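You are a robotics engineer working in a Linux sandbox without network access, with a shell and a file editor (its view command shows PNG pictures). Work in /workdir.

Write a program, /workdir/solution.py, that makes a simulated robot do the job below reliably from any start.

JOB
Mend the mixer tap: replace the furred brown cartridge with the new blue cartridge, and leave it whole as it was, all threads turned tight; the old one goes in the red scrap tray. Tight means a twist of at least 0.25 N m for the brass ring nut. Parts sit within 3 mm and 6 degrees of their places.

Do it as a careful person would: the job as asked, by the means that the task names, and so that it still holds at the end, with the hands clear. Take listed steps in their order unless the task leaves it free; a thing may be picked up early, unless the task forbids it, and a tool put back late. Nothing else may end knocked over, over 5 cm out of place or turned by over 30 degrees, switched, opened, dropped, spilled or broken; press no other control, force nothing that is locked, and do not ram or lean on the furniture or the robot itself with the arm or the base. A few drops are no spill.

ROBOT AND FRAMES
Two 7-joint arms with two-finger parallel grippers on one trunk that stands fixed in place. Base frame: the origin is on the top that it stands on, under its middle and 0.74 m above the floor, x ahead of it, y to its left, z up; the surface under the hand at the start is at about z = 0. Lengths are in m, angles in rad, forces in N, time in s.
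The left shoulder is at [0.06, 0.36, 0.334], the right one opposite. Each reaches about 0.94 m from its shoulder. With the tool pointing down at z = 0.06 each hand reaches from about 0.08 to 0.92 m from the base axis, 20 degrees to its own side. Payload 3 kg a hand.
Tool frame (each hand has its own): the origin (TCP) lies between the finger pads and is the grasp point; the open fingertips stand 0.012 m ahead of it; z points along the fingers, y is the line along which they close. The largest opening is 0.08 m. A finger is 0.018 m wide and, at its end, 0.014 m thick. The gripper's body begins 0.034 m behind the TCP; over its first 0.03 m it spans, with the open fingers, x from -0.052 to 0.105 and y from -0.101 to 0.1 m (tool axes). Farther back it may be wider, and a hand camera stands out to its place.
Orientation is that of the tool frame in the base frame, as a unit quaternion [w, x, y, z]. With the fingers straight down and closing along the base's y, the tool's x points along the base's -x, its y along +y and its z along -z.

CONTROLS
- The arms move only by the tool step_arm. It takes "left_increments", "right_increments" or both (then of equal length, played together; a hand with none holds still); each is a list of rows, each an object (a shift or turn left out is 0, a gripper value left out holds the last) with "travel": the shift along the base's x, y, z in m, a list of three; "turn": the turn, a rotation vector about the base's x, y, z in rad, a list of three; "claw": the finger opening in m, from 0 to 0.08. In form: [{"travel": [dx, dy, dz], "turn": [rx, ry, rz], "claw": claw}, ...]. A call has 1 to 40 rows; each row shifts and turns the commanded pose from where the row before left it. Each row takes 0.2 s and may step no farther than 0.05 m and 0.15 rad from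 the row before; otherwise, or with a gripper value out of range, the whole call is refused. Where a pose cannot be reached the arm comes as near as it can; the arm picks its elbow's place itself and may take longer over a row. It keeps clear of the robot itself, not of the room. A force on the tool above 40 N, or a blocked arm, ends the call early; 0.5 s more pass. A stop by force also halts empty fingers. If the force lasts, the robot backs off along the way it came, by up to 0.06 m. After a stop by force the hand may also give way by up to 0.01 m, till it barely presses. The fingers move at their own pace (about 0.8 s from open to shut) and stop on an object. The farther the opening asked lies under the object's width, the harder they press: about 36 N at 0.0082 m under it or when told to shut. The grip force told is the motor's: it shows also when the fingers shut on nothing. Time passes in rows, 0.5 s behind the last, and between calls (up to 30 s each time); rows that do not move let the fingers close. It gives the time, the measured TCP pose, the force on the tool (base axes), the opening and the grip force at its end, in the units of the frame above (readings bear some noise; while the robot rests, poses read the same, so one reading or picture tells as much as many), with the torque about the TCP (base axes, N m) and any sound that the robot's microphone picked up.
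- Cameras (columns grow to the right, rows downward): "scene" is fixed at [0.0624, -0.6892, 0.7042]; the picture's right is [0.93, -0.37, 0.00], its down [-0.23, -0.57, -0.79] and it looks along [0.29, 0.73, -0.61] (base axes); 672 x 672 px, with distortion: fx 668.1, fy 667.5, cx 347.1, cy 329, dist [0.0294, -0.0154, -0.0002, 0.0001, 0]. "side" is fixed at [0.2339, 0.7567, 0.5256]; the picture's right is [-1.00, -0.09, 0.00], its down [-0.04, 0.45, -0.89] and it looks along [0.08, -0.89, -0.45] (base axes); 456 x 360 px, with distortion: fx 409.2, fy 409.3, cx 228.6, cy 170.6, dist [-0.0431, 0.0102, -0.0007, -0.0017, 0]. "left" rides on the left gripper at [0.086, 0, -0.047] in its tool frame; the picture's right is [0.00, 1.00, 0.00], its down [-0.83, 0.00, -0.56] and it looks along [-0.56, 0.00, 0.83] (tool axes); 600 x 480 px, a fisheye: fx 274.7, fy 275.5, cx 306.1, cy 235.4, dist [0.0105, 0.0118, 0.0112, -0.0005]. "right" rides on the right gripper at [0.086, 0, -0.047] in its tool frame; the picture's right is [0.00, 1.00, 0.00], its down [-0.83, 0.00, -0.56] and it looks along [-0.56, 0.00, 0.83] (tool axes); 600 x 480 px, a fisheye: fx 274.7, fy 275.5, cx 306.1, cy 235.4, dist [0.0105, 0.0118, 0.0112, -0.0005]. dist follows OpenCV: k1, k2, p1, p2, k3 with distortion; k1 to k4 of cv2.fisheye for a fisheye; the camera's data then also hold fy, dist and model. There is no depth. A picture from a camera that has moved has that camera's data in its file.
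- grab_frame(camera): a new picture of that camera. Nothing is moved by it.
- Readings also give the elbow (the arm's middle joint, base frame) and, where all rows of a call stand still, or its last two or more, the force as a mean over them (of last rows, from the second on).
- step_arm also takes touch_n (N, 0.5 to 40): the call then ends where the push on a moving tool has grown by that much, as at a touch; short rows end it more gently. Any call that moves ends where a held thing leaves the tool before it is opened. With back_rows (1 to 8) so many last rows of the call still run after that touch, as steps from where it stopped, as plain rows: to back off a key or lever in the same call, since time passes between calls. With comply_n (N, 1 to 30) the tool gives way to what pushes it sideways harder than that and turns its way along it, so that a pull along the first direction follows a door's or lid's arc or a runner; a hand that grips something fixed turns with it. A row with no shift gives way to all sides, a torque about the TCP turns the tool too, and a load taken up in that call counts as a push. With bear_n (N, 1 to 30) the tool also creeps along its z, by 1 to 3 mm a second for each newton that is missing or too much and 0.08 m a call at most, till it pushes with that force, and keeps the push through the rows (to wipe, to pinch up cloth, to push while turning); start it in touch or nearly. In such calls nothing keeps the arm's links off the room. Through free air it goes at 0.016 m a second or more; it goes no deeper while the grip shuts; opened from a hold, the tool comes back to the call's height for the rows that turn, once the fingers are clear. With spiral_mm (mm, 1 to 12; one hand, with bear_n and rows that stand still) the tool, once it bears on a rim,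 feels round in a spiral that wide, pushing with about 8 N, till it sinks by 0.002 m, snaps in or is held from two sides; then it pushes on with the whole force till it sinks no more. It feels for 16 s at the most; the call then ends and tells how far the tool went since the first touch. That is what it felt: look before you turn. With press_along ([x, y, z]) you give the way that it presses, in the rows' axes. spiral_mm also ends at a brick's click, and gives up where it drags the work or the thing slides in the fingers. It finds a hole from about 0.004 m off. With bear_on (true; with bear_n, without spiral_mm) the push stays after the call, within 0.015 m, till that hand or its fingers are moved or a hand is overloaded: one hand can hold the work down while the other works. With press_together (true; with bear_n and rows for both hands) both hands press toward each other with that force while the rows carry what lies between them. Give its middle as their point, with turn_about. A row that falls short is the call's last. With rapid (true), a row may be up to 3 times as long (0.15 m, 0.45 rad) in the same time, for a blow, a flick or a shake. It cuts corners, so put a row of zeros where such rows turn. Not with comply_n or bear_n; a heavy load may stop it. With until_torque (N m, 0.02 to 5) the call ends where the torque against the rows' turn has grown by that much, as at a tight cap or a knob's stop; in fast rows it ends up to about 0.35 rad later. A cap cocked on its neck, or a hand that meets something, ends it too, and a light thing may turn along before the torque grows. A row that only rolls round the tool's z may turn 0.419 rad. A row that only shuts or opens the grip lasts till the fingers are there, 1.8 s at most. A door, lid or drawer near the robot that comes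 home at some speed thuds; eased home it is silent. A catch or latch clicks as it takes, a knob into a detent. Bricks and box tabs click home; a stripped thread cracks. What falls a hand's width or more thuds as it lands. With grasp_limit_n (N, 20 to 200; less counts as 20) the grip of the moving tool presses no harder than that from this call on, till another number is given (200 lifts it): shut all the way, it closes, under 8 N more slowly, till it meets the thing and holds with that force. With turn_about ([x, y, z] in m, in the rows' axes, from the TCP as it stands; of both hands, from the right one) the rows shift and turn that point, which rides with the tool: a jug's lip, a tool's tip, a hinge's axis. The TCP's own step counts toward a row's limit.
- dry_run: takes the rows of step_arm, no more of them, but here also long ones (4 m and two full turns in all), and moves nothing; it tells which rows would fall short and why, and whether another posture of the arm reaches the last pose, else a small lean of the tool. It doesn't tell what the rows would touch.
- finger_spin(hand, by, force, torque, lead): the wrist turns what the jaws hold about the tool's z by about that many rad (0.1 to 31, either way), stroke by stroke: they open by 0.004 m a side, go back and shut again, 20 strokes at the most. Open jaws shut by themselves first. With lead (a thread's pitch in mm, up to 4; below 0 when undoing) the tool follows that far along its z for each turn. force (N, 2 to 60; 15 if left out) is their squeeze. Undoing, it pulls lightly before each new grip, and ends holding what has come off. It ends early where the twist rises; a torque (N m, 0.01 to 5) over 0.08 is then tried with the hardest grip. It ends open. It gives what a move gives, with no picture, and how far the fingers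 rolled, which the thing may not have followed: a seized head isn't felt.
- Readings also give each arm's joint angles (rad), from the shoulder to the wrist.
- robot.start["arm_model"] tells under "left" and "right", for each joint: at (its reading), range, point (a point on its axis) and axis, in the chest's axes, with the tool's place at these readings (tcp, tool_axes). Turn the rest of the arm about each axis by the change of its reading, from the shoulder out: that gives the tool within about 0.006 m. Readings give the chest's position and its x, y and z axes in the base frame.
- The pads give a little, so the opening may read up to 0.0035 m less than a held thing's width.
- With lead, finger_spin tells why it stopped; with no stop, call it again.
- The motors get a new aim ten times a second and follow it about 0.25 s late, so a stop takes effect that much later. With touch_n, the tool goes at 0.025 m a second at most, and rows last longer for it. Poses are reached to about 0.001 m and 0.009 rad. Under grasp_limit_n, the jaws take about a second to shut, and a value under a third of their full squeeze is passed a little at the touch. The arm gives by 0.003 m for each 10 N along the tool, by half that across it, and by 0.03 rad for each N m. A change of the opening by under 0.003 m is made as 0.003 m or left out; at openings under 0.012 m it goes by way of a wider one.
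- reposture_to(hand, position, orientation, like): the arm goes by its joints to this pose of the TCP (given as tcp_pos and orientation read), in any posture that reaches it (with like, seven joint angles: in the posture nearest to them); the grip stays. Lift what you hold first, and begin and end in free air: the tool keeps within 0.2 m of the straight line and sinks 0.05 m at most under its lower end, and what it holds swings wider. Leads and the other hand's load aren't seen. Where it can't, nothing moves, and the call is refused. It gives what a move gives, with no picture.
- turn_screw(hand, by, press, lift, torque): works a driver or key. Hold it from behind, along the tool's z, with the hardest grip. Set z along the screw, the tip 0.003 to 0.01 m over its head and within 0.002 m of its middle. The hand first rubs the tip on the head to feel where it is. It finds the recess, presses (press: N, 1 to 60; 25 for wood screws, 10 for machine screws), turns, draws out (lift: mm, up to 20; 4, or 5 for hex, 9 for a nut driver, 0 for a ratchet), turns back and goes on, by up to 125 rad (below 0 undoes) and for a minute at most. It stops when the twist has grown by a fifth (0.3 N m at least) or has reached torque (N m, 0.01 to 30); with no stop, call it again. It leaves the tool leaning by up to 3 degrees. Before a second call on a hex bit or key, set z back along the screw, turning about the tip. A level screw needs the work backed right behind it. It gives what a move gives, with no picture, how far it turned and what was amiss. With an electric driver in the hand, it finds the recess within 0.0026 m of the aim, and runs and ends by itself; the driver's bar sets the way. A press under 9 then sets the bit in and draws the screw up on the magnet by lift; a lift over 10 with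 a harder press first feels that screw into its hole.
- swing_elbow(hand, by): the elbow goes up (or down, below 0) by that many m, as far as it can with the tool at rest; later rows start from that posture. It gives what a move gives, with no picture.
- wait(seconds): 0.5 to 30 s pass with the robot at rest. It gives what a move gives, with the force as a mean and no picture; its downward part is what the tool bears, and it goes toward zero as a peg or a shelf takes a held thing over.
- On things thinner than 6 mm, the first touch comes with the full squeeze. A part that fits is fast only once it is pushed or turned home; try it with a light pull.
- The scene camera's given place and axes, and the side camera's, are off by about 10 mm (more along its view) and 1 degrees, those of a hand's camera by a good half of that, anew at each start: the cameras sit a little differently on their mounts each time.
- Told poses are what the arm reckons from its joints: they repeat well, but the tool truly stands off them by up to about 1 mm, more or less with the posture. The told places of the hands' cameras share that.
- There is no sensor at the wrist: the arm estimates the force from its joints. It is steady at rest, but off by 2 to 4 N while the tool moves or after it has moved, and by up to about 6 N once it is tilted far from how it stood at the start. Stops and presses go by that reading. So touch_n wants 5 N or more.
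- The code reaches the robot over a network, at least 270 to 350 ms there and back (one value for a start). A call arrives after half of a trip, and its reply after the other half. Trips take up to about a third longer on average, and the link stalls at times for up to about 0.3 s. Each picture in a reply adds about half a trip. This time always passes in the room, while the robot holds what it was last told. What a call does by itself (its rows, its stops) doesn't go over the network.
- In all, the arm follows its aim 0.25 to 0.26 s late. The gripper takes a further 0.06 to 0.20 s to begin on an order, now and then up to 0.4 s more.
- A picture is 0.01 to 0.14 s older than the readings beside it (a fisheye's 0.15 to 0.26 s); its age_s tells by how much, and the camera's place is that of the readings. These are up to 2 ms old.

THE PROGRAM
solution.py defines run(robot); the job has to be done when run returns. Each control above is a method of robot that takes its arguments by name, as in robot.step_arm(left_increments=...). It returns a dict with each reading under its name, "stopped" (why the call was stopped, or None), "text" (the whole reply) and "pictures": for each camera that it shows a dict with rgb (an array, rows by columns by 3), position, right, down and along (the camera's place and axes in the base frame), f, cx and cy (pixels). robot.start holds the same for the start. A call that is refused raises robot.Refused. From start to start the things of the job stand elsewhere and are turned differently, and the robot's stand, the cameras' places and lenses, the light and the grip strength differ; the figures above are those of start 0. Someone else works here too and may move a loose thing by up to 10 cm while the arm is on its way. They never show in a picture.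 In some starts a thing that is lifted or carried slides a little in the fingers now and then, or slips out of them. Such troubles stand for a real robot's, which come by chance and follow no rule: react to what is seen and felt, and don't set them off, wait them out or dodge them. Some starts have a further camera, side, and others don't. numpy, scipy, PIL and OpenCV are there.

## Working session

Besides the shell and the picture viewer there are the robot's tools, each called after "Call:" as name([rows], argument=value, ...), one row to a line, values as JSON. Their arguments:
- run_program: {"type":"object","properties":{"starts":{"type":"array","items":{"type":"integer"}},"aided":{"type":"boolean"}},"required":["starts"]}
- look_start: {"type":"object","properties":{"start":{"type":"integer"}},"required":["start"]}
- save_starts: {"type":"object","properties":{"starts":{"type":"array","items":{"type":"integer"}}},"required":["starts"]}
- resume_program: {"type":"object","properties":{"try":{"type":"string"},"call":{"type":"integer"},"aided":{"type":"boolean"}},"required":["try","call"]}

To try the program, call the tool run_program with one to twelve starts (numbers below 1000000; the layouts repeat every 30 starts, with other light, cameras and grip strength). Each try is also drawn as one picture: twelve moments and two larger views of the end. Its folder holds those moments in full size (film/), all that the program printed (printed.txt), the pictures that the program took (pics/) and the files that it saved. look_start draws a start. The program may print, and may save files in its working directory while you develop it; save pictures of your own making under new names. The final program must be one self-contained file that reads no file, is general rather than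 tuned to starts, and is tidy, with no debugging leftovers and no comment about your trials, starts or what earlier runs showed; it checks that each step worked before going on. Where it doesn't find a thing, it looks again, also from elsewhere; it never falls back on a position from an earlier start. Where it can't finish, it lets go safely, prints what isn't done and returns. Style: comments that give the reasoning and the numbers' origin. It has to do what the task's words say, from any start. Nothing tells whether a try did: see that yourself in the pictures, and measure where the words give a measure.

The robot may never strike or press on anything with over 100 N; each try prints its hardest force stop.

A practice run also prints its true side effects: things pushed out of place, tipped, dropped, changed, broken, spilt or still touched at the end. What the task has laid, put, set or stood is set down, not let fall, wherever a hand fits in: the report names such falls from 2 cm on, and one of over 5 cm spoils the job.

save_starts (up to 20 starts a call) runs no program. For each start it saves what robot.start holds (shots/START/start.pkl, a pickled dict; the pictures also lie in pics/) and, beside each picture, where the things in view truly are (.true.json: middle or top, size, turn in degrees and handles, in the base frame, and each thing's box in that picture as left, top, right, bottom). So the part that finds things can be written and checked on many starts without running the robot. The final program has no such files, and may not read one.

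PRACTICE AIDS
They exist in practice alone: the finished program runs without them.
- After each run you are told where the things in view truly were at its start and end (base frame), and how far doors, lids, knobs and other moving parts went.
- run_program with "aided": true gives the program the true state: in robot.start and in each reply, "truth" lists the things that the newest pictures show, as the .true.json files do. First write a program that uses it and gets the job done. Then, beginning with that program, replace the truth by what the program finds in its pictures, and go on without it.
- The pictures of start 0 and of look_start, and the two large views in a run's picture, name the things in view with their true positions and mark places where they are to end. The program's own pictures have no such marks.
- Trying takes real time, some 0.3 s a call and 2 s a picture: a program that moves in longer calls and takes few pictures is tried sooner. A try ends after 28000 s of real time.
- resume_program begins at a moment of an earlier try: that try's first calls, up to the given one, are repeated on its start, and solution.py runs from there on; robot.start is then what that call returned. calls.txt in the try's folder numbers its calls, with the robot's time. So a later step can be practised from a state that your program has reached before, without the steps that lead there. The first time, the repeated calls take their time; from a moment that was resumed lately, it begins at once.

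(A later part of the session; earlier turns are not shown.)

```bash
cd /workdir/dev; cat src/p3_view.py src/p4_survey.py
```

```text
# --------------------------------------------------------------------------------------------
# Pictures of a hand's camera
# --------------------------------------------------------------------------------------------

# The camera's nominal pose in the tool frame, as the robot's description gives it.
CAMERA = np.array([[0, -0.8265, -0.5630, 0.0858],
                   [1, 0, 0, 0],
                   [0, -0.5630, 0.8265, -0.0473],
                   [0, 0, 0, 1]])
# Brightness and two colour differences; colour counts double, as shadows hardly change it.
OPPONENT = np.array([[0.58, 0.58, 0.58], [1.41, 0, -1.41], [-0.82, 1.63, -0.82]], np.float32)


def blur(image, sigma):
    return cv2.GaussianBlur(image, (0, 0), sigma)


def sample(image, pixels):
    """The image's values at an array of (column, row); zero outside it."""
    pixels = pixels.astype(np.float32)
    flat = pixels.reshape(-1, pixels.shape[-2], 2)
    values = cv2.remap(image, flat[..., 0], flat[..., 1], cv2.INTER_LINEAR)
    return values.reshape(pixels.shape[:-1] + image.shape[2:])


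def tints(rgb):
    """Red over green and green over blue, as logarithms: they don't depend on the brightness."""
    logs = np.log(rgb + 4)
    return logs[..., :2] - logs[..., 1:]


class View:
    """One picture with its camera's pose. mount is the arm's own, shared correction of CAMERA."""

    def __init__(self, picture, tcp, opening, mount):
        self.rgb = picture['rgb'].astype(np.float32)
        self.focal = np.array([picture['f'], picture['fy']])
        self.centre = np.array([picture['cx'], picture['cy']])
        self.dist = np.array(picture['dist'], float)
        self.mount = mount
        axes = np.column_stack([picture['right'], picture['down'], picture['along']])
        self.tool = frame(tcp, Rotation.from_matrix(axes @ CAMERA[:3, :3].T).as_rotvec())
        self.clear = self.clear_of_hand(opening)
        # Contrast relative to the brightness around, so that edges in shadow count alike.
        self.contrast = blur(self.rgb, 0.7) @ OPPONENT.T / (blur(self.rgb.mean(2), 10) + 25)[..., None]
        self.ridges = self.edge_field()
        self.tints = tints(blur(self.rgb, 1))

    def camera(self, mount=None):
        mount = self.mount if mount is None else mount
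        return self.tool @ CAMERA @ frame(mount[:3], mount[3:])

    def eye(self):
        return self.camera()[:3, 3]

    def bend(self, angle):
        square, k = angle * angle, self.dist
        return 1 + square * (k[0] + square * (k[1] + square * (k[2] + square * k[3])))

    def pixels(self, points):
        seen = carry(inverse(self.camera()), points)
        off_axis = np.hypot(seen[..., 0], seen[..., 1]) + 1e-12
        angle = np.minimum(np.arctan2(off_axis, seen[..., 2]), 1.6)
        return seen[..., :2] * (angle * self.bend(angle) / off_axis)[..., None] * self.focal + self.centre

    def rays(self, pixels):
        """Unit rays in the camera's frame."""
        flat = (pixels - self.centre) / self.focal
        bent = np.hypot(flat[..., 0], flat[..., 1])[..., None] + 1e-12
        angle = bent
        for _ in range(10):
            angle = bent / self.bend(angle)
        return np.concatenate([np.sin(angle) * flat / bent, np.cos(angle)], -1)

    def meet(self, rays, z, mount=None):
        """Where camera rays meet the level plane at height z."""
        camera = self.camera(mount)
        rays = rays @ camera[:3, :3].T
        return camera[:3, 3] + rays * (z - camera[2, 3]) / rays[..., 2:]

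    def clear_of_hand(self, opening):
        """1 where the picture shows the room: inside the lens's circle, off the palm and fingers."""
        rows, columns = self.rgb.shape[:2]
        rays = self.rays(grid(np.arange(columns * 1.0), np.arange(rows * 1.0), 0)[..., :2])
        in_tool = rays @ CAMERA[:3, :3].T
        # The lens shows 63 degrees round its axis; the palm begins 73 degrees from the fingers' way.
        clear = (rays[..., 2] > np.cos(63 * DEG)) & (-in_tool[..., 0] < np.tan(73 * DEG) * in_tool[..., 2])
        clear = clear.astype(np.float32)
        for side in (-1, 1):
            for y0, y1, z0, z1 in ((2, 18, -12, 15), (8, 26, -22, 0), (14, 34, -34, -14)):  # tip to root
                corners = np.array([(x, side * (opening / 2 / MM + y), z)
                                    for x in (-12, 12) for y in (y0, y1) for z in (z0, z1)]) * MM
                outline = cv2.convexHull(self.pixels(carry(self.tool, corners)).astype(np.int32))
                cv2.fillConvexPoly(clear, outline, 0)
        return clear

    def edge_field(self):
        """Per pixel (cos, sin) of twice the edge normal's angle, as long as the edge is distinct."""
        dx = cv2.Sobel(self.contrast, -1, 1, 0, scale=0.125)
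        dy = cv2.Sobel(self.contrast, -1, 0, 1, scale=0.125)
        field = np.dstack([(dx * dx - dy * dy).sum(2), (2 * dx * dy).sum(2)])
        field /= ((dx * dx + dy * dy).sum(2) + 0.04 ** 2)[..., None]
        # Taking off the wider mean removes the wood's grain and soft shadows, and keeps thin edges.
        return (blur(field, 0.8) - 0.7 * blur(field, 5)) * self.clear[..., None]

    def outline(self, shape, pose, behind=()):
        """The shape's visible edges: points in the base frame, their pixels and pixel normals.

        behind lists (shape, pose) of things that may stand in the way.
        """
        eye = self.eye()
        points, ways = shape.edges(carry(inverse(pose), eye))
        points, ways = carry(pose, points), ways @ pose[:3, :3].T
        for other, where in behind:
            back = inverse(where)
            shown = ~other.hides(carry(back, points), carry(back, eye))
            points, ways = points[shown], ways[shown]
        pixels = self.pixels(points)
        tangents = self.pixels(points + 0.1 * MM * ways) - pixels
        normals = tangents[:, ::-1] * (1, -1) / (np.linalg.norm(tangents, axis=1, keepdims=True) + 1e-12)
        return points, pixels, normals

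    def agreement(self, pixels, normals):
        """How well the picture's edges run as the normals say, point by point (1 at best)."""
        twice = np.stack([normals[:, 0] ** 2 - normals[:, 1] ** 2, 2 * normals[:, 0] * normals[:, 1]], -1)
        return (sample(self.ridges, pixels) * twice).sum(-1)


def weakest(agreement, normals, expected):
    """The mean agreement of the edges that run the way that agrees least.

    So a tray's or the leaflet's straight edge can't pass for a part. expected is the sum of
    n n' over the normals that should show; three more in each way keep a few points from deciding.
    """
    sizes, ways = np.linalg.eigh(expected + 3 * np.eye(2))
    x, y = (normals @ ways / np.sqrt(sizes)).T
    return (agreement @ (x * x + y * y) - np.hypot(agreement @ (x * x - y * y), agreement @ (2 * x * y))) / 2


def refine(views, shape, pose, freedom, axes=None, reach=5.0, behind=(), channels=None):
    """Moves a pose till the shape's edges lie on those of the pictures.

    freedom: how far it may be off, as three shifts and three turns in the axes given (the base's
    if none), about its own origin. reach: how far to look for edges, in pixels.
    Returns the pose and the agreement of its edges.
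    """
    axes = np.eye(3) if axes is None else axes
    freedom = np.array(freedom, float)
    moved = np.zeros(6)
    for width in (reach, reach / 2, 1.5, 1.5):
        offsets = np.arange(-2 * width, 2 * width + 0.1, 0.5)
        slopes, strengths = [], []
        for view in views:
            points, pixels, normals = view.outline(shape, pose, behind)
            shown = sample(view.clear, pixels) > 0.99 if len(points) else []
            if not np.any(shown):
                continue
            points, pixels, normals = points[shown], pixels[shown], normals[shown]
            motions = list(axes.T) + [np.cross(axis, points - pose[:3, 3]) for axis in axes.T]
            slopes.append(np.column_stack([((view.pixels(points + 1e-5 * motion) - pixels) * normals).sum(1)
                                           for motion in motions]) * freedom / 1e-5)
            across = pixels[:, None] + offsets[:, None] * normals[:, None]
            image = view.contrast if channels is None else channels(view)
            # The step across the edge, averaged along it: texture cancels, a true edge doesn't.
            step = sum(sign * sample(image, across + (0.5 * sign * normals + k * normals[:, ::-1] * (1, -1))[:, None])
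                       for sign in (-1, 1) for k in (-2, -1, 0, 1, 2)) / 5
            step = (step.reshape(len(points), len(offsets), -1) ** 2).sum(2)
            strengths.append((step / (step.max(1, keepdims=True) + 0.03 ** 2)) ** 2)
        if not slopes:
            return pose, 0.0
        slopes, strengths = np.vstack(slopes), np.vstack(strengths)
        change = np.zeros(6)
        for spread in np.geomspace(width, max(width / 2, 0.9), 8):
            pull = strengths * np.exp(-0.5 * ((offsets - (slopes @ change)[:, None]) / spread) ** 2)
            total = pull.sum(1) + 1e-9
            trust = total / (total + 1.0) / spread ** 2
            change = np.linalg.solve((slopes.T * trust) @ slopes + np.eye(6),
                                     (slopes.T * trust) @ (pull @ offsets / total) - moved)
        moved += change
        change *= freedom
        place = pose[:3, 3] + axes @ change[:3]
        pose = frame(turn=axes @ change[3:]) @ pose
        pose[:3, 3] = place
    return pose, rate(views, shape, pose, behind)


def rate(views, shape, pose, behind=()):
    """The agreement of the shape's edges at this pose; hidden ones count as half a miss."""
    total = 0.0
    for view in views:
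        _, pixels, normals = view.outline(shape, pose, behind)
        if len(pixels):
            every = view.outline(shape, pose)[2]
            expected = ((normals.T * sample(view.clear, pixels)) @ normals + every.T @ every) / 2
            total += weakest(view.agreement(pixels, normals), normals, expected)
    return total / len(views)


def scan(view, shape, pose, shifts, behind=()):
    """The agreement with the picture for the pose moved by each of these small shifts."""
    points, pixels, normals = view.outline(shape, pose, behind)
    if len(points) < 30:
        return np.zeros(len(shifts))
    slopes = np.stack([view.pixels(points + MM * axis) - pixels for axis in np.eye(3)]) / MM
    moved = pixels + (shifts @ slopes.reshape(3, -1)).reshape(len(shifts), -1, 2)
    return weakest(view.agreement(moved, normals), normals, normals.T @ normals + 5 * np.eye(2))


# --------------------------------------------------------------------------------------------
# The tap, known by its granite slab; the slab also serves to correct the camera's mount
# --------------------------------------------------------------------------------------------

SPECKLE_CELL = 0.5 * MM
SPECKLE_PLANE = grid(np.arange(-0.10, 0.185, SPECKLE_CELL), np.arange(-0.115, 0.115, SPECKLE_CELL), SLAB_TOP)


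def spot_tap(view):
    """Poses that the tap may have, to about 1 cm: its slab is a speckled, grey rectangle."""
    cell = 3 * MM
    plane = grid(np.arange(-0.05, 0.75, cell), np.arange(-0.5, 0.5, cell), SLAB_TOP)
    pixels = view.pixels(plane)
    # Speckles change in every direction at once; wood grain and print change mainly in one.
    speckle = np.sqrt(np.maximum(cv2.cornerMinEigenVal(view.contrast[..., 0], 3, ksize=3), 0))
    speckle = blur(sample(speckle * view.clear, pixels), 1.5)
    speckle = np.minimum(speckle / (np.percentile(speckle, 97) + 1e-6), 1)
    brown = sample(view.tints.sum(2), pixels)
    grey, wood = np.median(brown[speckle > 0.99]), np.percentile(brown[sample(view.clear, pixels) > 0], 75)
    stone = speckle * np.clip(2 - 3 * (brown - grey) / max(wood - grey, 0.2), 0, 1)
    x0, x1, half = SLAB.boxes[0, :3]
    window = grid(np.arange(-50, 51) * cell, np.arange(-50, 51) * cell, 0)
    found = []
    for yaw in np.arange(0, 180, 3) * DEG:
        beyond = (abs(carry(upright(0, 0, 0, -yaw), window)[..., :2]) - ((x1 - x0) / 2, half)).max(-1)
        inner, rim = beyond < 0, (beyond >= 0) & (beyond < 0.015)
        match = cv2.filter2D(stone.astype(np.float32), -1, (inner / inner.sum() - rim / rim.sum()).astype(np.float32))
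        _, score, _, (column, row) = cv2.minMaxLoc(match)
        found.append((score, upright(*plane[row, column, :2], 0, yaw)))
    peaks = [found[i] for i in range(len(found)) if found[i - 1][0] <= found[i][0] >= found[(i + 1) % len(found)][0]]
    return [middle @ upright(0, 0, 0, flip) @ frame((-(x0 + x1) / 2, 0, 0))
            for score, middle in sorted(peaks, key=lambda peak: -peak[0])[:3] if score > 0.2 for flip in (0, np.pi)]


def fit_slab(views, tap, reach=5.0):
    """Lays the slab's outline on the step from grey stone to brown wood. Returns pose and agreement."""
    stone = carry(tap, grid(np.linspace(-0.04, 0.13, 40), np.array([-0.06, -0.05, 0.05, 0.06]), SLAB_TOP))

    def brownness(view):
        red, _, blue = blur(view.rgb, 0.8).transpose(2, 0, 1)
        cast = np.exp(np.median(tints(sample(view.rgb, view.pixels(stone))).sum(-1)))
        return 2 * (red - cast * blue) / (blur(view.rgb.mean(2), 10) + 25)

    return refine(views, SLAB, tap, (0.02, 0.02, 0, 0, 0, 0.1), reach=reach, behind=[(WHOLE_TAP, tap)], channels=brownness)


def speckle_map(view, tap):
    """The slab's pattern as seen from straight above, freed of shading."""
    image = sample(view.rgb.mean(2), view.pixels(carry(tap, SPECKLE_PLANE)))
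    image = blur(image, 1) - blur(image, 8)
    return image / np.sqrt(blur(image * image, 12) + 4)


def match_speckles(one, other, reach):
    """Pairs of points (tap frame) where two speckle maps show the same, at most reach cells apart."""
    def summit(before, at, after):
        return 0.5 * (before - after) / min(before - 2 * at + after, -1e-9)

    half, pairs = 16, []
    rim = half + reach
    for row in range(86, one.shape[0] - 85, 24):
        for column in range(86, one.shape[1] - 85, 24):
            patch = one[row - half:row + half + 1, column - half:column + half + 1]
            match = cv2.matchTemplate(other[row - rim:row + rim + 1, column - rim:column + rim + 1], patch,
                                      cv2.TM_CCOEFF_NORMED)
            _, best, _, (a, b) = cv2.minMaxLoc(match)
            if best > 0.7 and patch.std() > 0.3 and 0 < min(a, b) and max(a, b) < 2 * reach:
                shift = (a + summit(*match[b, a - 1:a + 2]) - reach, b + summit(*match[b - 1:b + 2, a]) - reach, 0)
                pairs.append((SPECKLE_PLANE[row, column], SPECKLE_PLANE[row, column] + np.array(shift) * SPECKLE_CELL))
    return np.reshape(pairs, (-1, 2, 3)).swapaxes(0, 1)


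def calibrate(views, tap):
    """Corrects the camera's mount, which is told only to about 6 mm and 0.6 degrees.

    The speckles lie in one level plane, so with the right mount they fall on the same spots in
    every view. Returns the median distance that is left between them.
    """
    for reach in (50, 10, 4):  # the first pass has to span the errors of two views
        maps = [speckle_map(view, tap) for view in views]
        pairs = []
        for i, j in zip(*np.triu_indices(len(views), 1)):
            spots = match_speckles(maps[i], maps[j], reach)
            if spots.shape[1] > 5:
                pairs.append([(view, view.rays(view.pixels(carry(tap, points))))
                              for view, points in zip((views[i], views[j]), spots)])
        if len(pairs) < len(views):
            return np.inf

        def gaps(mount):
            return np.concatenate([(a.meet(rays_a, SLAB_TOP, mount) - b.meet(rays_b, SLAB_TOP, mount))[:, :2].ravel()
                                   for (a, rays_a), (b, rays_b) in pairs]) / MM

        result = least_squares(gaps, views[0].mount, loss='cauchy', f_scale=0.3 if reach < 50 else 1.0, x_scale=0.005)
        views[0].mount[:] = result.x
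    return float(np.median(abs(result.fun))) * MM


def track_tap(view, tap, pattern):
    """The tap's pose in this view from its remembered pattern; None unless it is within 2 cm."""
    for reach in (50, 6):
        known, seen = match_speckles(pattern, speckle_map(view, tap), reach)
        if len(known) < 12:
            return None
        result = least_squares(lambda p: (carry(upright(p[0], p[1], 0, p[2]), known) - seen)[:, :2].ravel() / MM,
                               [*np.median(seen - known, 0)[:2], 0.0], loss='cauchy', f_scale=0.5, x_scale=0.01)
        tap = tap @ upright(*result.x[:2], 0, result.x[2])
    return tap if (abs(result.fun.reshape(-1, 2)).max(1) < 0.7).sum() >= 12 else None


# --------------------------------------------------------------------------------------------
# The table top
# --------------------------------------------------------------------------------------------

class Table:
    """A map of the bare wood, and of what stands tall: the leaflet, the wall, all that wasn't seen."""

    CELL = 5 * MM
    PLANE = grid(np.arange(-0.05, 0.9, CELL), np.arange(-0.85, 0.75, CELL), 0.0)

    def __init__(self, views, tap):
        seen = [sample(view.tints, view.pixels(self.PLANE)) for view in views]
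        shown = [sample(view.clear, view.pixels(self.PLANE)) > 0.99 for view in views]
        in_tap = carry(inverse(tap), self.PLANE) + 0.01 * UP
        near = np.hypot(in_tap[..., 0], in_tap[..., 1]) < 0.35
        # The colours of stone and wood in this light; wood is the browner half of all round the tap.
        self.grey = np.median(np.vstack([t[s & SLAB.contains(in_tap)] for t, s in zip(seen, shown)]), 0)
        around = np.vstack([t[s & near] for t, s in zip(seen, shown)])
        self.wood = np.median(around[around.sum(1) > np.median(around.sum(1))], 0)
        # What one view loses behind a thing or in a glare, another shows.
        bare = np.any([self.is_wood(t) & s for t, s in zip(seen, shown)], 0).astype(np.uint8)
        bare = cv2.morphologyEx(bare, cv2.MORPH_OPEN, np.ones((3, 3)))
        bare &= np.isin(*self.patches(bare, 0.02))
        self.free_map = self.distances(bare)
        # The leaflet hides up to half of the wall's foot.
        self.wall = np.percentile((self.PLANE[..., 0] * bare).max(1)[bare.any(1)], 75)
        self.right_edge = np.median((self.PLANE[..., 1] * bare).min(0)[bare.any(0)])
        tall = ((bare == 0) & ~SLAB.contains(in_tap, 0.02)).astype(np.uint8)
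        tall = cv2.morphologyEx(tall, cv2.MORPH_OPEN, np.ones((7, 7)))
        tall = np.isin(*self.patches(tall, 0.045)).astype(np.uint8)  # the trays are smaller than that
        tall[np.hypot(self.PLANE[..., 0] - 0.03, abs(self.PLANE[..., 1]) - 0.36) < 0.09] = 1  # the arms' feet
        self.room_map = self.distances(1 - tall)

    def distances(self, mask):
        """Each cell's distance to the mask's border; below 0 outside the mask."""
        return (cv2.distanceTransform(mask, cv2.DIST_L2, 5) - cv2.distanceTransform(1 - mask, cv2.DIST_L2, 5)) * self.CELL

    def patches(self, mask, area):
        """The mask's labelled patches, and the labels of those with at least that area."""
        _, labels, stats, _ = cv2.connectedComponentsWithStats(mask, connectivity=4)
        return labels, 1 + np.flatnonzero(stats[1:, cv2.CC_STAT_AREA] * self.CELL ** 2 > area)

    def is_wood(self, tint):
        return ((tint.sum(-1) > 0.55 * self.grey.sum() + 0.45 * self.wood.sum())
                & (abs((tint - self.wood) @ (1, -1)) < 0.25))

    def read(self, layer, points):
        return sample(layer, (np.atleast_2d(points)[..., :2] - self.PLANE[0, 0, :2]) / self.CELL)

    def room(self, points):
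        """Distance to the nearest tall thing or edge; below 0 inside one."""
        return self.read(self.room_map, points)

    def free(self, points):
        """Distance to the nearest spot that is not bare wood; below 0 in a tray or on the slab."""
        return self.read(self.free_map, points)

    def gap(self, points):
        """The least distance of these points from the wall and from what else stands tall."""
        # The leaflet is 0.27 m high and leans back by 30 degrees, which leaves room above its foot.
        room = np.maximum(self.room(points), self.room(points - points[:, 2:] * (0.52, 0, 0)))
        counted = (points[:, 2] < 0.28) & (points[:, 1] > self.right_edge + 0.1)  # the hand may overhang that edge
        return min(self.wall - points[:, 0].max(), room[counted].min(initial=1))

    def mark_taken(self, spot):
        self.free_map = np.minimum(self.free_map, np.hypot(*(self.PLANE - spot)[..., :2].T).T).astype(np.float32)

    def red_tray(self, view):
        """The middle of the scrap tray (0.13 m square), or None unless nearly all of it shows."""
        plane = self.PLANE + 0.02 * UP  # its outline is mostly that of its rim
        pixels = view.pixels(plane)
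        red = (sample(view.tints, pixels) - self.wood) @ (1, -1) > 0.45
        red = (red & (sample(view.clear, pixels) > 0.99)).astype(np.uint8)
        labels, large = self.patches(red, 0.006)
        for label in large:
            cells = np.argwhere(labels == label)[:, ::-1].astype(np.float32)
            middle, sides, _ = cv2.minAreaRect(cells)
            if 0.115 < min(sides) * self.CELL and max(sides) * self.CELL < 0.16:
                return self.PLANE[0, 0] + np.array([*middle, 0]) * self.CELL
        return None
```

```bash
cd /workdir/dev; cat src/p5_find.py src/p6_arm.py
```

```text
# --------------------------------------------------------------------------------------------
# Finding the parts
# --------------------------------------------------------------------------------------------

TILE = 0.06  # over this distance a part's outline only shifts in the picture


def spread(*spans):
    """All sums of steps; each span is (a direction, from, to, step), the last three in mm."""
    shifts = np.zeros((1, 3))
    for way, low, high, step in spans:
        steps = np.arange(low, high + step / 2, step)[:, None] * MM * np.array(way)
        shifts = (shifts[:, None] + steps).reshape(-1, 3)
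    return shifts


def level_spread(reach, step):
    return spread(((1, 0, 0), -reach, reach, step), ((0, 1, 0), -reach, reach, step))


def best_guesses(view, part, trials, behind, count):
    """The best few of the trials, each a pose and the shifts to try on it."""
    found = []
    for pose, shifts in trials:
        scores = scan(view, part.shape, pose, shifts, behind)
        found.append((scores.max(), frame(shifts[scores.argmax()]) @ pose))
    return [pose for _, pose in sorted(found, key=lambda guess: -guess[0])[:count]]


def best_fit(views, part, guesses, freedom, axes=None, behind=()):
    """The best of the guesses once each is refined, and its agreement."""
    fits = [refine(views, part.shape, guess, freedom, axes, reach=3, behind=behind) for guess in guesses]
    return max(fits, key=lambda fit: fit[1], default=(None, 0.0))


def looks_round(part, pose):
    return abs(pose[2, 2]) > 0.99 and part.key is None


def all_round(part, rests):
    """These rests in all the turns about the vertical that look different."""
    yaws = np.arange(0, 360, 5 if part is LEVER else 10) * DEG
    return [upright(0, 0, 0, yaw) @ rest for rest in rests for yaw in yaws[:1 if looks_round(part, rest) else None]]


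def resting_trials(part, rests, around, reach, tap, allowed):
    """Every way to lie in these rests, on the table or the slab, where allowed(points) holds."""
    shifts = level_spread(TILE / MM / 2, 2)
    tiles = np.arange(-round(reach / TILE), round(reach / TILE) + 1) * TILE
    for tile in grid(around[0] + tiles, around[1] + tiles, 0).reshape(-1, 3):
        on_slab = SLAB.contains(carry(inverse(tap), tile + shifts + 0.01 * UP))
        free = allowed(tile + shifts)
        for height, where in ((0.0, free & ~on_slab), (SLAB_TOP, free & on_slab)):
            for pose in all_round(part, rests) if where.any() else ():
                yield shifted(pose, tile + height * UP - carry(pose, part.middle) * (1, 1, 0)), shifts[where]


def seated_trials(part, tap):
    """Every way to sit on the tap: home, part of the way in, or cocked on its mouth."""
    shifts = spread(((1, 0, 0), -6, 6, 2), ((0, 1, 0), -6, 6, 2), (UP, 0, (part.mouth - part.seat) / MM + 4, 2))
    leans = [np.zeros(3)] + [12 * DEG * toward(way) for way in np.arange(0, 360, 60) * DEG]
    for yaw in [0.0] if part.key is None else np.arange(0, 360, 6) * DEG:
        for lean in leans:
            yield tap @ frame(part.seat * UP, lean) @ upright(0, 0, 0, yaw), shifts


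def tumbled_trials(part, tap):
    """Every way to lie across the tap's mouth (at 0.138 m) or to hang from its stem (0.182 m)."""
    shifts = level_spread(24, 2)
    poses = [] if part is LEVER else all_round(part, part.rests + part.leans)  # the lever can't balance there
    for pose, height in itertools.product(poses, np.arange(0.145, 0.2, 0.01)):
        yield shifted(pose, tap[:3, 3] + height * UP - carry(pose, part.middle)), shifts


def at_best_distance(views, view, part, pose, behind):
    """One view tells the direction to a part; the others tell how far along that line it is."""
    ray = carry(pose, part.middle) - view.eye()
    shifts = spread((ray / np.linalg.norm(ray), -14, 14, 1))
    return shifted(pose, shifts[sum(scan(other, part.shape, pose, shifts, behind) for other in views).argmax()])


def find_near(view, part, pose, behind, drag=8):
    """Pose and agreement of a part that is thought to rest at this pose, within drag mm."""
    middle = carry(pose, part.middle)
    yaws = (0,) if looks_round(part, pose) else (-8, -4, 0, 4, 8)
    trials = [(turned(pose, yaw * DEG * UP, middle), level_spread(drag, 1)) for yaw in yaws]
    freedom = (3 * MM, 3 * MM, 0, 0, 0, 0.05 * (len(yaws) > 1))  # one view tells height and lean too poorly
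    return best_fit([view], part, best_guesses(view, part, trials, behind, 2), freedom, behind=behind)


def find_held(view, part, held):
    """Pose (tool frame) and agreement of a held part. It can slide and turn only between the pads."""
    x, y, z = view.tool[:3, :3].T
    pose, freedom = view.tool @ held, (2 * MM, 1 * MM, 2 * MM, 0.015, 0.04, 0.04)
    trials = [(turned(pose @ upright(0, 0, 0, yaw * DEG), pitch * DEG * y, view.tool[:3, 3]),
               spread((x, -8, 8, 1), (z, -6, 10, 1)))
              for pitch in range(-18, 19, 3) for yaw in ((0,) if part.key is None else (-12, -6, 0, 6, 12))]
    same = best_fit([view], part, [pose], freedom, view.tool[:3, :3])
    slid = best_fit([view], part, best_guesses(view, part, trials, (), 4), freedom, view.tool[:3, :3])
    pose, agreement = slid if slid[1] > 1.08 * same[1] else same  # a slide has to be plain to see
    return inverse(view.tool) @ pose, agreement


def blueness(view, points, grey):
    """Blue over red as a logarithm, against the grey stone's: about 1 on the new cartridge."""
    pixels = view.pixels(points)
    return (grey.sum() - sample(view.tints.sum(2), pixels)) * sample(view.clear, pixels)


def right_colour(views, part, pose, grey):
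    """The two cartridges differ only in colour: the blue one reads 0.3 and more, the brown -0.2."""
    blue = max(np.percentile(blueness(view, carry(pose, 0.7 * part.points), grey), 70) for view in views)
    return (blue > 0.2) == (part is NEW) or part not in (OLD, NEW)


def lug_shows(views, pose):
    """The agreement of the lug's edges: about 0.4 if it is there, 0 if not, None if no view faces it."""
    facing = [view for view in views if abs(heading(carry(inverse(pose), view.eye()))) < 50 * DEG]
    return max((view.agreement(*view.outline(LUG, pose @ upright(0, 0, 0, yaw))[1:]).mean()
                for view in facing for yaw in np.arange(-6, 7, 2) * DEG), default=None)


def blue_spots(view, grey):
    """Middles of the deep blue patches, largest first, if they were at the cartridge's height."""
    plane = grid(np.arange(0.05, 0.8, 2 * MM), np.arange(-0.7, 0.6, 2 * MM), 0.03)
    blue = (blueness(view, plane, grey) > 0.6).astype(np.uint8)
    _, _, stats, middles = cv2.connectedComponentsWithStats(cv2.dilate(blue, np.ones((5, 5))))
    areas = stats[:, cv2.CC_STAT_AREA] * (2 * MM) ** 2
    return [plane[0, 0] + 2 * MM * np.array([*middles[i], 0]) for i in np.argsort(-areas) if 7e-4 < areas[i] < 6e-3]


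# --------------------------------------------------------------------------------------------
# One arm
# --------------------------------------------------------------------------------------------

class Trouble(Exception):
    """A step didn't work; it may be tried again after a new look."""


class Lost(Exception):
    """Trying again has not helped, so the job can't be finished."""


FINGERS_DOWN = frame(turn=(np.pi, 0, 0))  # tool z down, tool x along the base's x


def tool_at(place, yaw, tilt=0.0):
    """A tool pose with its camera toward yaw; a tilt above 0 raises the camera's side."""
    return upright(*place, yaw) @ FINGERS_DOWN @ frame(turn=(0, tilt, 0))


def lean_and_yaw(pose):
    """Splits a tool's orientation into a yaw with the fingers down and the lean after it."""
    axis = np.cross(-UP, pose[:3, 2])
    size = np.linalg.norm(axis)
    lean = axis / (size + 1e-12) * np.arctan2(size, -pose[2, 2])
    return lean, heading(Rotation.from_rotvec(-lean).apply(pose[:3, 0]))


class Arm:
    # The wrist's roll, counted from where the camera faces the shoulder. The last joint's range
    # is 164 degrees either way from 45; 30 are kept for what the elbow's own moves take of it.
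    ROLL_MIDDLE, ROLL_SPAN = 45 * DEG, 134 * DEG

    def __init__(self, robot, side):
        self.robot, self.side = robot, side
        self.outward = 1 if side == 'left' else -1
        self.shoulder = np.array([0.06, 0.36 * self.outward, 0.334])
        self.mount = np.zeros(6)
        self.holding = None  # the width of what the fingers hold
        self.sounds = ''
        self.fell_short = False
        self.note(robot.start)
        self.aim = self.pose  # the commanded pose, from which all rows count

    def note(self, reply):
        self.reply = reply
        w, *xyz = reply[self.side + '_orientation']
        self.pose = frame(reply[self.side + '_tcp_pos'], Rotation.from_quat([*xyz, w]).as_rotvec())
        self.place = self.pose[:3, 3]
        self.opening = reply[self.side + '_width']
        self.force = np.array(reply[self.side + '_force'])
        self.twist = reply[self.side + '_torque'][2]
        self.sounds += ' '.join(line for line in reply['text'].splitlines() if 'heard' in line)

    def look(self):
        picture = self.robot.grab_frame(camera=self.side)['pictures'][self.side]
        return View(picture, self.place, self.opening, self.mount)

    def middle_yaw(self, place):
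        """The tool's yaw at this place with the last joint in the middle of its range."""
        return heading(self.shoulder - place) - self.outward * self.ROLL_MIDDLE

    def roll(self, pose):
        return wrap(lean_and_yaw(pose)[1] - self.middle_yaw(pose[:3, 3]))

    def reaches(self, pose):
        """The wrist, 0.21 m behind the TCP, has to keep off both arms' feet and within this one's length."""
        wrist = pose[:3, 3] - 0.21 * pose[:3, 2]
        return (0.285 < apart(wrist, self.shoulder) < 0.775 and apart(pose[:3, 3], self.shoulder) > 0.19
                and apart(wrist, self.shoulder * (1, -1, 1)) > 0.22 and abs(self.roll(pose)) < self.ROLL_SPAN)

    def can_go(self, *goals):
        """Whether the robot itself finds this way in reach and clear of its other arm."""
        reply = self.robot.dry_run(**{self.side + '_increments': self.rows(goals, 0.1, 0.35)})
        return 'fall short' not in reply['text']

    def play(self, rows, **options):
        """Runs rows of step_arm. Returns whether a touch, a force or a twist ended them early."""
        for first in range(0, len(rows), 40):
            batch = rows[first:first + 40]
            try:
                self.note(self.robot.step_arm(**{self.side + '_increments': batch}, **options))
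            except self.robot.Refused as refusal:
                raise Trouble(f'the robot refused a move ({refusal})') from None
            self.fell_short = 'out of reach' in self.reply['text']
            if self.reply['stopped'] or self.fell_short or 'bear_n' in options:
                self.aim = self.pose  # the robot has taken a new aim about here
            else:
                for row in batch:
                    place = self.aim[:3, 3] + row.get('travel', 0)
                    self.aim = frame(turn=row.get('turn', (0, 0, 0))) @ self.aim
                    self.aim[:3, 3] = place
            if self.holding is not None and self.opening < self.holding / 2:
                self.holding = None
                raise Trouble('the part slipped out of the fingers')
            if self.reply['stopped']:
                return True
            if self.fell_short:
                break
        return False

    def way(self, start, goal, pace, turn_pace):
        """Poses on the straight way after the start, up to the goal. The wrist never rolls across its stops."""
        place, (lean, yaw) = start[:3, 3], lean_and_yaw(start)
        shift, leaning = goal[:3, 3] - place, lean_and_yaw(goal)[0] - lean
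        rolling = self.roll(goal) - self.roll(start) + wrap(self.middle_yaw(goal[:3, 3]) - self.middle_yaw(place))
        count = int(max(np.linalg.norm(shift) / pace, (np.linalg.norm(leaning) + abs(rolling)) / turn_pace)) + 1
        return [frame(place + share * shift, lean + share * leaning) @ tool_at((0, 0, 0), yaw + share * rolling)
                for share in np.arange(1, count + 1) / count]

    def rows(self, goals, pace, turn_pace=0.14):
        """The rows of step_arm that lead from the aim through the goals."""
        poses = [self.aim]
        for goal in goals:
            poses += self.way(poses[-1], goal, pace, turn_pace)
        return [{'travel': (b - a)[:3, 3].tolist(), 'turn': Rotation.from_matrix(b[:3, :3] @ a[:3, :3].T).as_rotvec().tolist()}
                for a, b in zip(poses, poses[1:])]

    def move(self, *goals, opening=None):
        """Through free air, by way of all the goals: 0.2 m/s empty and 0.125 m/s with a part."""
        rows = self.rows(goals, 0.04 if self.holding is None else 0.025)
        if opening is not None:
            rows[0]['claw'] = opening
        if self.play(rows):
            raise Trouble('the hand met something on its way')
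        if self.fell_short and np.linalg.norm(self.place - goals[-1][:3, 3]) > 0.02:
            raise Trouble('a pose was out of reach')
        # Readings scatter by 0.4 mm round the true aim, so they correct the reckoned one by a share.
        off = inverse(self.aim) @ self.pose
        share = 0.35 if np.linalg.norm(off[:3, 3]) < 1.5 * MM else 1.0
        self.aim = self.aim @ frame(share * off[:3, 3], share * Rotation.from_matrix(off[:3, :3]).as_rotvec())

    def settle(self, goal):
        """Moves there, and again while more than the arm's usual scatter is left."""
        for _ in range(4):
            self.move(goal)
            off = inverse(goal) @ self.pose
            if np.linalg.norm(off[:3, 3]) < 0.7 * MM and Rotation.from_matrix(off[:3, :3]).magnitude() < 0.01:
                return
        if self.fell_short:
            raise Trouble('a pose was out of reach')

    def feel(self, shift, push=8.0, pace=4 * MM):
        """Moves slowly by the shift, or till something resists. Returns whether something did.

        The force is told 2 to 4 N off in motion, so a stop counts only if it comes twice at one spot.
        """
        goal, way = self.aim[:3, 3] + shift, np.array(shift) / np.linalg.norm(shift)
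        for attempt in range(8):
            before, aim = self.place, self.aim
            rest = (goal - aim[:3, 3]) @ way
            count = int(abs(rest) / pace) + 1
            if not self.play([{'travel': (way * rest / count).tolist()}] * count, touch_n=push):
                return False
            self.aim = shifted(aim, way * ((self.place - aim[:3, 3]) @ way))  # it stays on the rows' line
            if attempt and (self.place - before) @ way < 1 * MM:
                break
        return True

    def press(self, force, rows=({},) * 7, lift=0.0, **options):
        """Pushes straight down with that force through the rows, then takes the push off and lifts."""
        self.play(list(rows), bear_n=force, press_along=[0, 0, -1], **options)
        self.play([{'travel': [0, 0, 0.3 * MM * force + lift]}])  # the arm gives by 3 mm for each 10 N
        self.aim = self.pose

    def spin(self, angle, **options):
        """Rolls the wrist by that angle, anticlockwise as seen from above."""
        count = int(abs(angle) / 0.35) + 1
        return self.play([{'turn': (-self.aim[:3, 2] * angle / count).tolist()}] * count, **options)

    def grip(self, width, or_less=False):
        """Shuts the fingers on something of that width. The pads give by up to 3.5 mm; a tray's rim adds 3."""
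        before = self.opening
        self.play([{'claw': 0.0}, {}, {}])
        found = self.opening
        if not (1.5 * MM if or_less else width - 4 * MM) < found < width + 2 * MM:
            self.open(before)
            raise Trouble(f'the fingers shut to {found / MM:.0f} mm, not to {width / MM:.0f} mm')
        self.holding = found

    def open(self, opening):
        self.holding = None
        self.play([{'claw': min(opening, 0.08)}, {}])
```

```bash
cd /workdir/dev; cat src/p7_scout.py
```

```text
# --------------------------------------------------------------------------------------------
# Getting about, and keeping track of where things are
# --------------------------------------------------------------------------------------------

CRUISE = 0.25    # at this TCP height a held cartridge's foot passes 15 mm over the fitted lever
STANDOFF = 0.05  # from where the last look before a grip is taken
RIM = 0.028      # the height that clears a tray
ASIDE = {'left': (0.24, 0.88, 0.42), 'right': (0.38, -0.58, 0.42)}  # where an idle hand waits
SEEN = 0.19      # a part's edges agree by 0.25 to 0.5 where it is, and by under 0.15 elsewhere


def finger_points(opening):
    """Points (tool frame) on the fingers, which thicken toward their roots."""
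    return np.vstack([grid(np.array([-0.009, 0.009]), side * (opening / 2 + np.array([0, thick])), z).reshape(-1, 3)
                      for side in (-1, 1) for thick, z in ((0.014, 0.012), (0.018, -0.005), (0.03, -0.02))])


# The rest of the hand in the tool frame, as measured by touch: the thin palm, a block through
# its middle, the camera, and the wrist with its knob.
WRIST = [(70, -270), (90, -210), (70, -175), (55, -140), (55, -105)]
PALM = Shape(boxes=[(-20, 20, 101, -95, -34), (-52, 60, 25, -100, -52), (60, 105, 22, -87, -43)], rings=WRIST, step=14,
             lines=[[(0, -100, -34), (0, 100, -34)]] + [[(47, -78, z), (78, -47, z)] for z in (-110, -150)])
HAND = np.vstack(PALM.fixed)[:, :3]
APPROACH = np.vstack([HAND, HAND - STANDOFF * UP])  # the room that it takes up as it comes and goes


def meets(points, things, margin):
    """How many of the things, each a shape and its pose, come within the margin of these points."""
    return sum(shape.contains(carry(inverse(pose), points), margin).any() for shape, pose in things)


class Scout:
    """The right arm reaches the tap and both trays. The left only fetches what has rolled away from it."""

    def __init__(self, robot):
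        self.right, self.left = Arm(robot, 'right'), Arm(robot, 'left')
        self.arm = self.left  # the one at work
        self.tap = self.pattern = self.table = self.tray = None
        self.lying = {}   # the last known pose of each loose part
        self.held = None  # the held part's pose in the tool frame
        self.misses = []  # tool poses at which a grip has failed

    def screens(self):
        """What may hide a part from the camera."""
        return [(BODY, self.tap), (SLAB, self.tap), (TRUNK, frame())]

    def fixtures(self, but=None):
        return self.screens() + [(part.shape, self.seat(part)) for part in PARTS if part not in self.lying and part is not but]

    def loose_parts(self, but=None):
        return [(part.shape, pose) for part, pose in self.lying.items() if part is not but]

    def route(self, goal):
        """Up, off the wall, across and down to the goal. Near the leaflet the way goes higher."""
        ends, height, limit = (self.arm.aim, goal), CRUISE, np.inf
        if self.table is not None:
            line = np.linspace(*(pose[:3, 3] * (1, 1, 0) + 0.2 * UP for pose in ends), 20)
            height += 0.09 * (self.table.gap(line) < 0.1)
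            limit = self.table.wall - 0.13  # the palm needs 0.115 m to turn round
        start, end = (shifted(pose, UP * max(height - pose[2, 3], 0)) for pose in ends)
        detour = [shifted(pose, (limit - pose[0, 3], 0, 0)) for pose in (start, end) if pose[0, 3] > limit]
        return [start, *detour, end, goal]

    def travel(self, goal, opening=None):
        up, *onward = self.route(goal)
        self.arm.move(up)
        self.arm.move(*onward, opening=opening)

    def change_hands(self):
        """Takes the working hand out of the other's way. A camera's mount is corrected before its first use."""
        aside = np.array(ASIDE[self.arm.side])
        self.travel(tool_at(aside, self.arm.middle_yaw(aside)))
        self.arm = self.right if self.arm is self.left else self.left
        if self.tap is not None and not self.arm.mount.any():
            self.circle_slab(self.tap)

    def passes(self, part, start, end, margin, floor):
        """Whether the hand with the part keeps that margin from all things on this way, and above the floor."""
        body = np.vstack([HAND, finger_points(self.arm.holding), carry(self.held, part.points)])
        swept = np.vstack([carry(pose, body) for pose in self.arm.way(start, end, 0.012, 0.1)])
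        return (swept[:, 2].min() > floor and self.table.gap(swept) > margin
                and not meets(swept, self.fixtures(but=part) + self.loose_parts(but=part), margin))

    def way_out(self, part):
        """The way for a part just gripped: back as the hand came, or aside if the spout is over it."""
        tool = self.arm.aim
        points = carry(tool @ self.held, part.points)
        if meets(points * (1, 1, 0) + 0.1 * UP, [(BODY, self.tap)], 3 * MM):
            lifted = shifted(tool, max(RIM - points[:, 2].min(), 6 * MM) * UP)
            for far, way in itertools.product((0.02, 0.04, 0.08, 0.12), np.arange(0, 360, 20) * DEG):
                end = shifted(lifted, far * toward(way))
                if (self.arm.reaches(end) and self.passes(part, lifted, end, 0, 0)
                        and self.passes(part, end, shifted(end, 0.15 * UP), 3 * MM, 0)):
                    return lifted, end
        return [tool @ frame(-STANDOFF * UP)]

    def carry_low(self, part, goal):
        """Takes the held part to the goal no higher than need be, so that it can't fall far if it slips."""
        for height in np.arange(max(self.arm.aim[2, 3], goal[2, 3]), CRUISE, 5 * MM):
            start, end = (shifted(pose, (height - pose[2, 3]) * UP) for pose in (self.arm.aim, goal))
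            # 12 mm allow for a slide in the fingers; 5 cm clears the trays, and a dome that has been moved.
            if self.passes(part, start, end, 0.012, 0.05):
                if not self.arm.can_go(start, end, goal):
                    break
                log('low', round(height, 3))
                self.arm.move(start)
                return self.arm.move(end, goal)
        self.travel(goal)

    def is_safe(self, tool):
        """Whether the hand gets there without meeting the wall, the leaflet or the tap."""
        if self.table is None:
            return True
        swept = carry(tool, APPROACH)
        return (swept[:, 2].min() > 2 * MM and self.table.gap(swept) > 5 * MM
                and (self.on_tap(tool) or not meets(swept, self.fixtures(), 4 * MM)))

    def first_possible(self, tools):
        """The first of these tool poses that the arm can safely get to, or None."""
        refused = []
        for tool in filter(self.is_safe, filter(self.arm.reaches, tools)):
            if not any(np.allclose(tool, other, atol=0.2) and apart(tool[:3, 3], other[:3, 3]) < 0.025 for other in refused):
                if self.arm.can_go(*self.route(tool @ frame(-STANDOFF * UP)), tool):
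                    return tool
                refused.append(tool)
        return None

    def crowding(self, tool, opening, but=None):
        """How badly the hand would stand in the way of things there; 0 if it is clear of all."""
        hand, fingers = carry(tool, HAND), carry(tool, finger_points(opening))
        points = np.vstack([hand, fingers])
        things = self.loose_parts(but) + (self.screens() if self.on_tap(tool) else self.fixtures())
        count = meets(points, things, 8 * MM)
        count += count and 2 * meets(points, things, 1 * MM)
        # The trays' rims are 25 mm high and run just inside where the bare wood ends.
        count += 2 * ((fingers[:, 2] < RIM) & (abs(self.table.free(fingers) + 0.004) < 0.012)).any()
        floor = np.where(self.table.free(hand) > 0.01, 0.004, RIM)
        return count + 50 * max(0.025 - self.table.gap(points), 0) + 300 * max((floor - hand[:, 2]).max(), 0)

    def is_clear(self, tool):
        return self.table is None or self.crowding(tool, 0.08) == 0

    def look_from(self, place, yaw=np.pi, rather=()):
        """A picture from that place with the camera toward yaw, or from as near as the arm gets.

        rather: tool poses to be tried before all that.
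        """
        changes = sorted(((shift, turn) for shift in level_spread(240, 20) for turn in np.arange(-90, 91, 30) * DEG),
                         key=lambda change: np.linalg.norm(change[0]) + 0.06 * abs(change[1]))
        tools = itertools.chain(rather, (tool_at(place + shift, yaw + turn) for shift, turn in changes))
        tool = self.first_possible(filter(self.is_clear, tools))
        if tool is None:
            raise Trouble('there is no place to look from')
        self.travel(tool, 0.08 if self.held is None else None)
        return self.arm.look()

    def look_over(self, spot):
        """A picture from above the spot, or else from beside it, with the camera turned to it."""
        place = np.array([spot[0], spot[1], CRUISE])
        ways = sorted(np.arange(0, 360, 30) * DEG, key=lambda way: abs(way - np.pi))
        return self.look_from(place, rather=(tool_at(place + aside * toward(way), way)
                                             for aside in (0, 0.05, 0.1, 0.15) for way in ways))

    def look_round(self, spot):
        """Up to four close pictures of the spot, from all sides and about 35 degrees off the vertical."""
        views = []
        for way in self.arm.middle_yaw(spot) + np.array([-135, -45, 45, 135]) * DEG:
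            tools = (tool_at(spot + aside * toward(way) - CAMERA[0, 3] * toward(way + turn) + height * UP, way + turn)
                     for aside, height in ((0.125, 0.10), (0.09, 0.08), (0.125, 0.15), (0.07, 0.11), (0.125, 0.23))
                     for turn in np.array([0, -20, 20, -40, 40]) * DEG)
            tool = self.first_possible(filter(self.is_clear, tools))
            if tool is not None:
                self.travel(tool, 0.08)
                views.append(self.arm.look())
        return views or [self.look_over(spot)]

    # ---- the first look round ----

    def survey(self):
        """Finds the tap and the red tray and maps the table. Returns the pictures from over the tap."""
        if self.arm is self.left:
            self.change_hands()
        views = [self.look_from(np.array([0.36, -0.27, 0.40]))]
        for x, y in ((0.30, 0.05), (0.24, -0.05), (0.38, 0.12), (0.30, 0.0)):
            views.append(self.look_from(np.array([x, y, 0.40])))
            if self.measure_tap(spot_tap(views[-1]), views):
                break
        else:
            raise Trouble('the tap was not found')
        self.tray = self.table.red_tray(views[0])
        return views[1:]

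    def circle_slab(self, tap):
        """Corrects the camera's mount by six views from round the slab. Returns them, or None if that fails."""
        middle = carry(tap, np.array([0.04, 0, 0]))
        places = [middle + 0.055 * toward(k * 144 * DEG) + UP * (0.25, 0.31)[k % 2] for k in range(6)]
        close = [self.look_from(place, self.arm.middle_yaw(place) + (46 * k - 115) * DEG) for k, place in enumerate(places)]
        if calibrate(close, tap) < 0.6 * MM:
            log('mount', self.arm.side, self.arm.mount * 1000)
            return close
        self.arm.mount[:] = 0
        return None

    def measure_tap(self, guesses, views):
        """Close views fix the tap's pose and its pattern, and join the views from which the table is mapped."""
        close = self.circle_slab(guesses[0]) if guesses else None
        if close is None:
            return False
        fits = [fit_slab(close, fit_slab(close, guess, 8)[0], 3) for guess in guesses]
        tap, slab = max(fits, key=lambda fit: fit[1] + rate(close, DOME.shape, fit[0] @ frame(DOME.seat * UP)))
        log('tap', tap[:2, 3], heading(tap[:3, 0]) / DEG, slab, self.arm.mount * 1000)
        if slab < 0.15:
            return False
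        views += close
        self.tap, self.pattern = tap, np.median([speckle_map(view, tap) for view in close], 0)
        self.table = Table(views, tap)
        return True

    # ---- the tap and the tray ----

    def seat(self, part):
        return self.tap @ upright(0, 0, part.seat, part.key or 0.0)

    def on_tap(self, pose):
        return apart(pose[:3, 3], self.tap[:3, 3]) < 0.04 and pose[2, 3] > 0.1

    def see_tap(self, view):
        """Updates the tap's pose from this view, or else from farther up. Returns whether all is as it was."""
        tap = tracked = track_tap(view, self.tap, self.pattern)
        for x, y in ((0, 0), (-0.06, 0.06), (0.06, -0.06)):
            if tap is None:
                view = self.look_from(self.tap[:3, 3] + (x, y, 0.38))
                poses = (track_tap(view, guess, self.pattern) for guess in [self.tap] + spot_tap(view))
                tap = next((pose for pose in poses if pose is not None), None)
        if tap is None:
            raise Trouble('the tap is out of sight')
        change, self.tap = inverse(self.tap) @ tap, tap
        return tracked is not None and np.linalg.norm(change[:3, 3]) < 3 * MM and abs(heading(change[:3, 0])) < 0.05

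    def see_tray(self):
        """Finds the red tray anew, looking first where it was. Returns the picture."""
        spots = [] if self.tray is None else [self.tray, self.tray + (0.05, 0.05, 0)]
        for x, y, _ in spots + self.sweep(self.tap[:3, 3]):
            view = self.look_from(np.array([x, y, 0.32]))
            tray = self.table.red_tray(view)
            if tray is not None:
                self.tray = tray
                return view
        raise Trouble('the red tray was not found')

    # ---- loose parts ----

    def sweep(self, near):
        """Spots that cover the table top as far as the arm reaches, the nearest first."""
        spots = grid(np.arange(0.07, 0.7, 0.18), np.arange(-0.63, 0.5, 0.18), 0).reshape(-1, 3)
        return sorted((spot for spot in spots[self.table.room(spots) > -0.04] if apart(spot, self.arm.shoulder) < 0.8),
                      key=lambda spot: apart(spot, near))

    def see_part(self, part, view, drag=8):
        """Updates a loose part's pose from this view. Returns whether it still is about where it was."""
        pose, agreement = find_near(view, part, self.lying[part], self.screens(), drag)
        log('see', part.name, round(agreement, 2), pose=pose, part=part)
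        if agreement > SEEN:
            self.lying[part] = pose
        return agreement > SEEN

    def see_held(self, part, view):
        held, agreement = find_held(view, part, self.held)
        log('held', part.name, round(agreement, 2), pose=view.tool @ held, part=part)
        if agreement > SEEN / 2:  # the fingers hide some of it, and there is no doubt that it is there
            self.held = held

    def open_ground(self, part):
        """A test of points: whether the part could lie there, in the arm's reach."""
        others = [carry(pose, other.middle) for other, pose in self.lying.items() if other is not part] + [self.tap[:3, 3]]
        return lambda points: ((self.table.room(points) > 0) & (np.hypot(*(points - self.arm.shoulder)[:, :2].T) < 0.85)
                               & np.all([np.hypot(*(points - other)[:, :2].T) > 0.03 for other in others], 0))

    def best_trial(self, part, views, trials, level=False):
        """Pose and agreement of the trial that suits the views best. level: the trials' height and lean are sure."""
        trials, behind = list(trials), self.screens()
        guesses = [guess if level else at_best_distance(views, view, part, guess, behind) for view in views
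                   for guess in best_guesses(view, part, trials, behind, 8 // len(views) + 2 * (not level))]
        rise = 2 * MM * (len(views) > 1)  # as onto a tray's floor; one view can't tell that
        freedom = (3 * MM, 3 * MM, rise, 0.03, 0.03, 0.05) if level else (3 * MM,) * 3 + (0.08,) * 3
        return best_fit(views, part, [guess for guess in guesses if right_colour(views, part, guess, self.table.grey)],
                        freedom, behind=behind)

    def candidates(self, part, views, around, reach):
        """For each way that the part can rest, its best pose within reach and the agreement; best first."""
        fits = [self.best_trial(part, views, resting_trials(part, [rest], around, reach, self.tap, self.open_ground(part)), True)
                for rest in part.rests]
        log('candidates', part.name, [(round(float(fit[1]), 2), fit[0] is not None and carry(fit[0], part.middle).round(3).tolist()) for fit in fits])
        return sorted(fits, key=lambda fit: -fit[1])

    def examine(self, part, spot):
        """Looks at the spot from all sides. If the part is there, notes its pose and returns True."""
        views = self.look_round(spot)
        if spot[2] > 0.1:
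            pose, agreement = self.best_trial(part, views, seated_trials(part, self.tap))
            odd_trials = tumbled_trials(part, self.tap)
        else:
            pose, agreement = self.candidates(part, views, spot, 0)[0]
            odd_trials = resting_trials(part, part.leans, spot, 0, self.tap, self.open_ground(part))
        if agreement < 1.5 * SEEN:
            odd = self.best_trial(part, views, odd_trials)
            log('odd', round(agreement, 2), round(odd[1], 2), pose=odd[0], part=part)
            if odd[1] > 1.2 * agreement:  # among so many trials, some fit a little by chance
                pose, agreement = odd
        log('examine', part.name, len(views), round(agreement, 2), pose=pose, part=part)
        if agreement < SEEN * (0.9 if len(views) > 2 else 1.2):  # a chance fit doesn't hold up in three views
            return False
        self.lying[part] = self.with_lug(views, pose) if part is NEW and pose[2, 2] > 0.7 else pose
        return True

    def with_lug(self, views, pose):
        """The square stem tells the cartridge's turn only to a quarter; the lug tells the rest."""
        quarters = [pose @ upright(0, 0, 0, k * np.pi / 2) for k in range(4)]
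        if self.on_tap(pose) and pose[2, 3] < NEW.seat + 0.012:  # that deep, the lug is in its slot
            return max(quarters, key=lambda quarter: quarter[:3, 0] @ self.seat(NEW)[:3, 0])
        # If no view shows it, it is on a side that none faced; the look in the hand checks that guess.
        quarters.sort(key=lambda quarter: quarter[0, 0])
        scores = [lug_shows(views, quarter) for quarter in quarters]
        pose = quarters[np.argmax([SEEN if score is None else score for score in scores])]
        log('lug', [c and round(float(c), 2) for c in scores], pose=pose, part=NEW)
        return pose

    def found_round(self, part, spot):
        """Looks over the spot and examines whatever may be the part. Returns whether it was."""
        tried = []
        for pose, agreement in self.candidates(part, [self.look_over(spot)], spot, 0.12):
            if agreement > 0.7 * SEEN and all(apart(carry(pose, part.middle), other) > 0.02 for other in tried):
                tried.append(carry(pose, part.middle))
                if self.examine(part, tried[-1]):
                    return True
        return False

    def search(self, part, near):
        """Finds a part whose place is in doubt: on the tap, round where it last was, then anywhere."""
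        if near[2] > 0.1 and apart(near, self.tap[:3, 3]) < 0.2:  # the hand goes on for a while after a slip
            self.see_tap(self.look_over(self.tap[:3, 3]))
            if self.examine(part, carry(self.seat(part), part.middle)):
                return
        for _ in range(2):
            for spot in [near] + self.sweep(near):
                with contextlib.suppress(Trouble):  # a look that can't be had is left out
                    if self.found_round(part, spot):
                        return
            self.change_hands()
        raise Lost(f'the {part.name} was not found')
```

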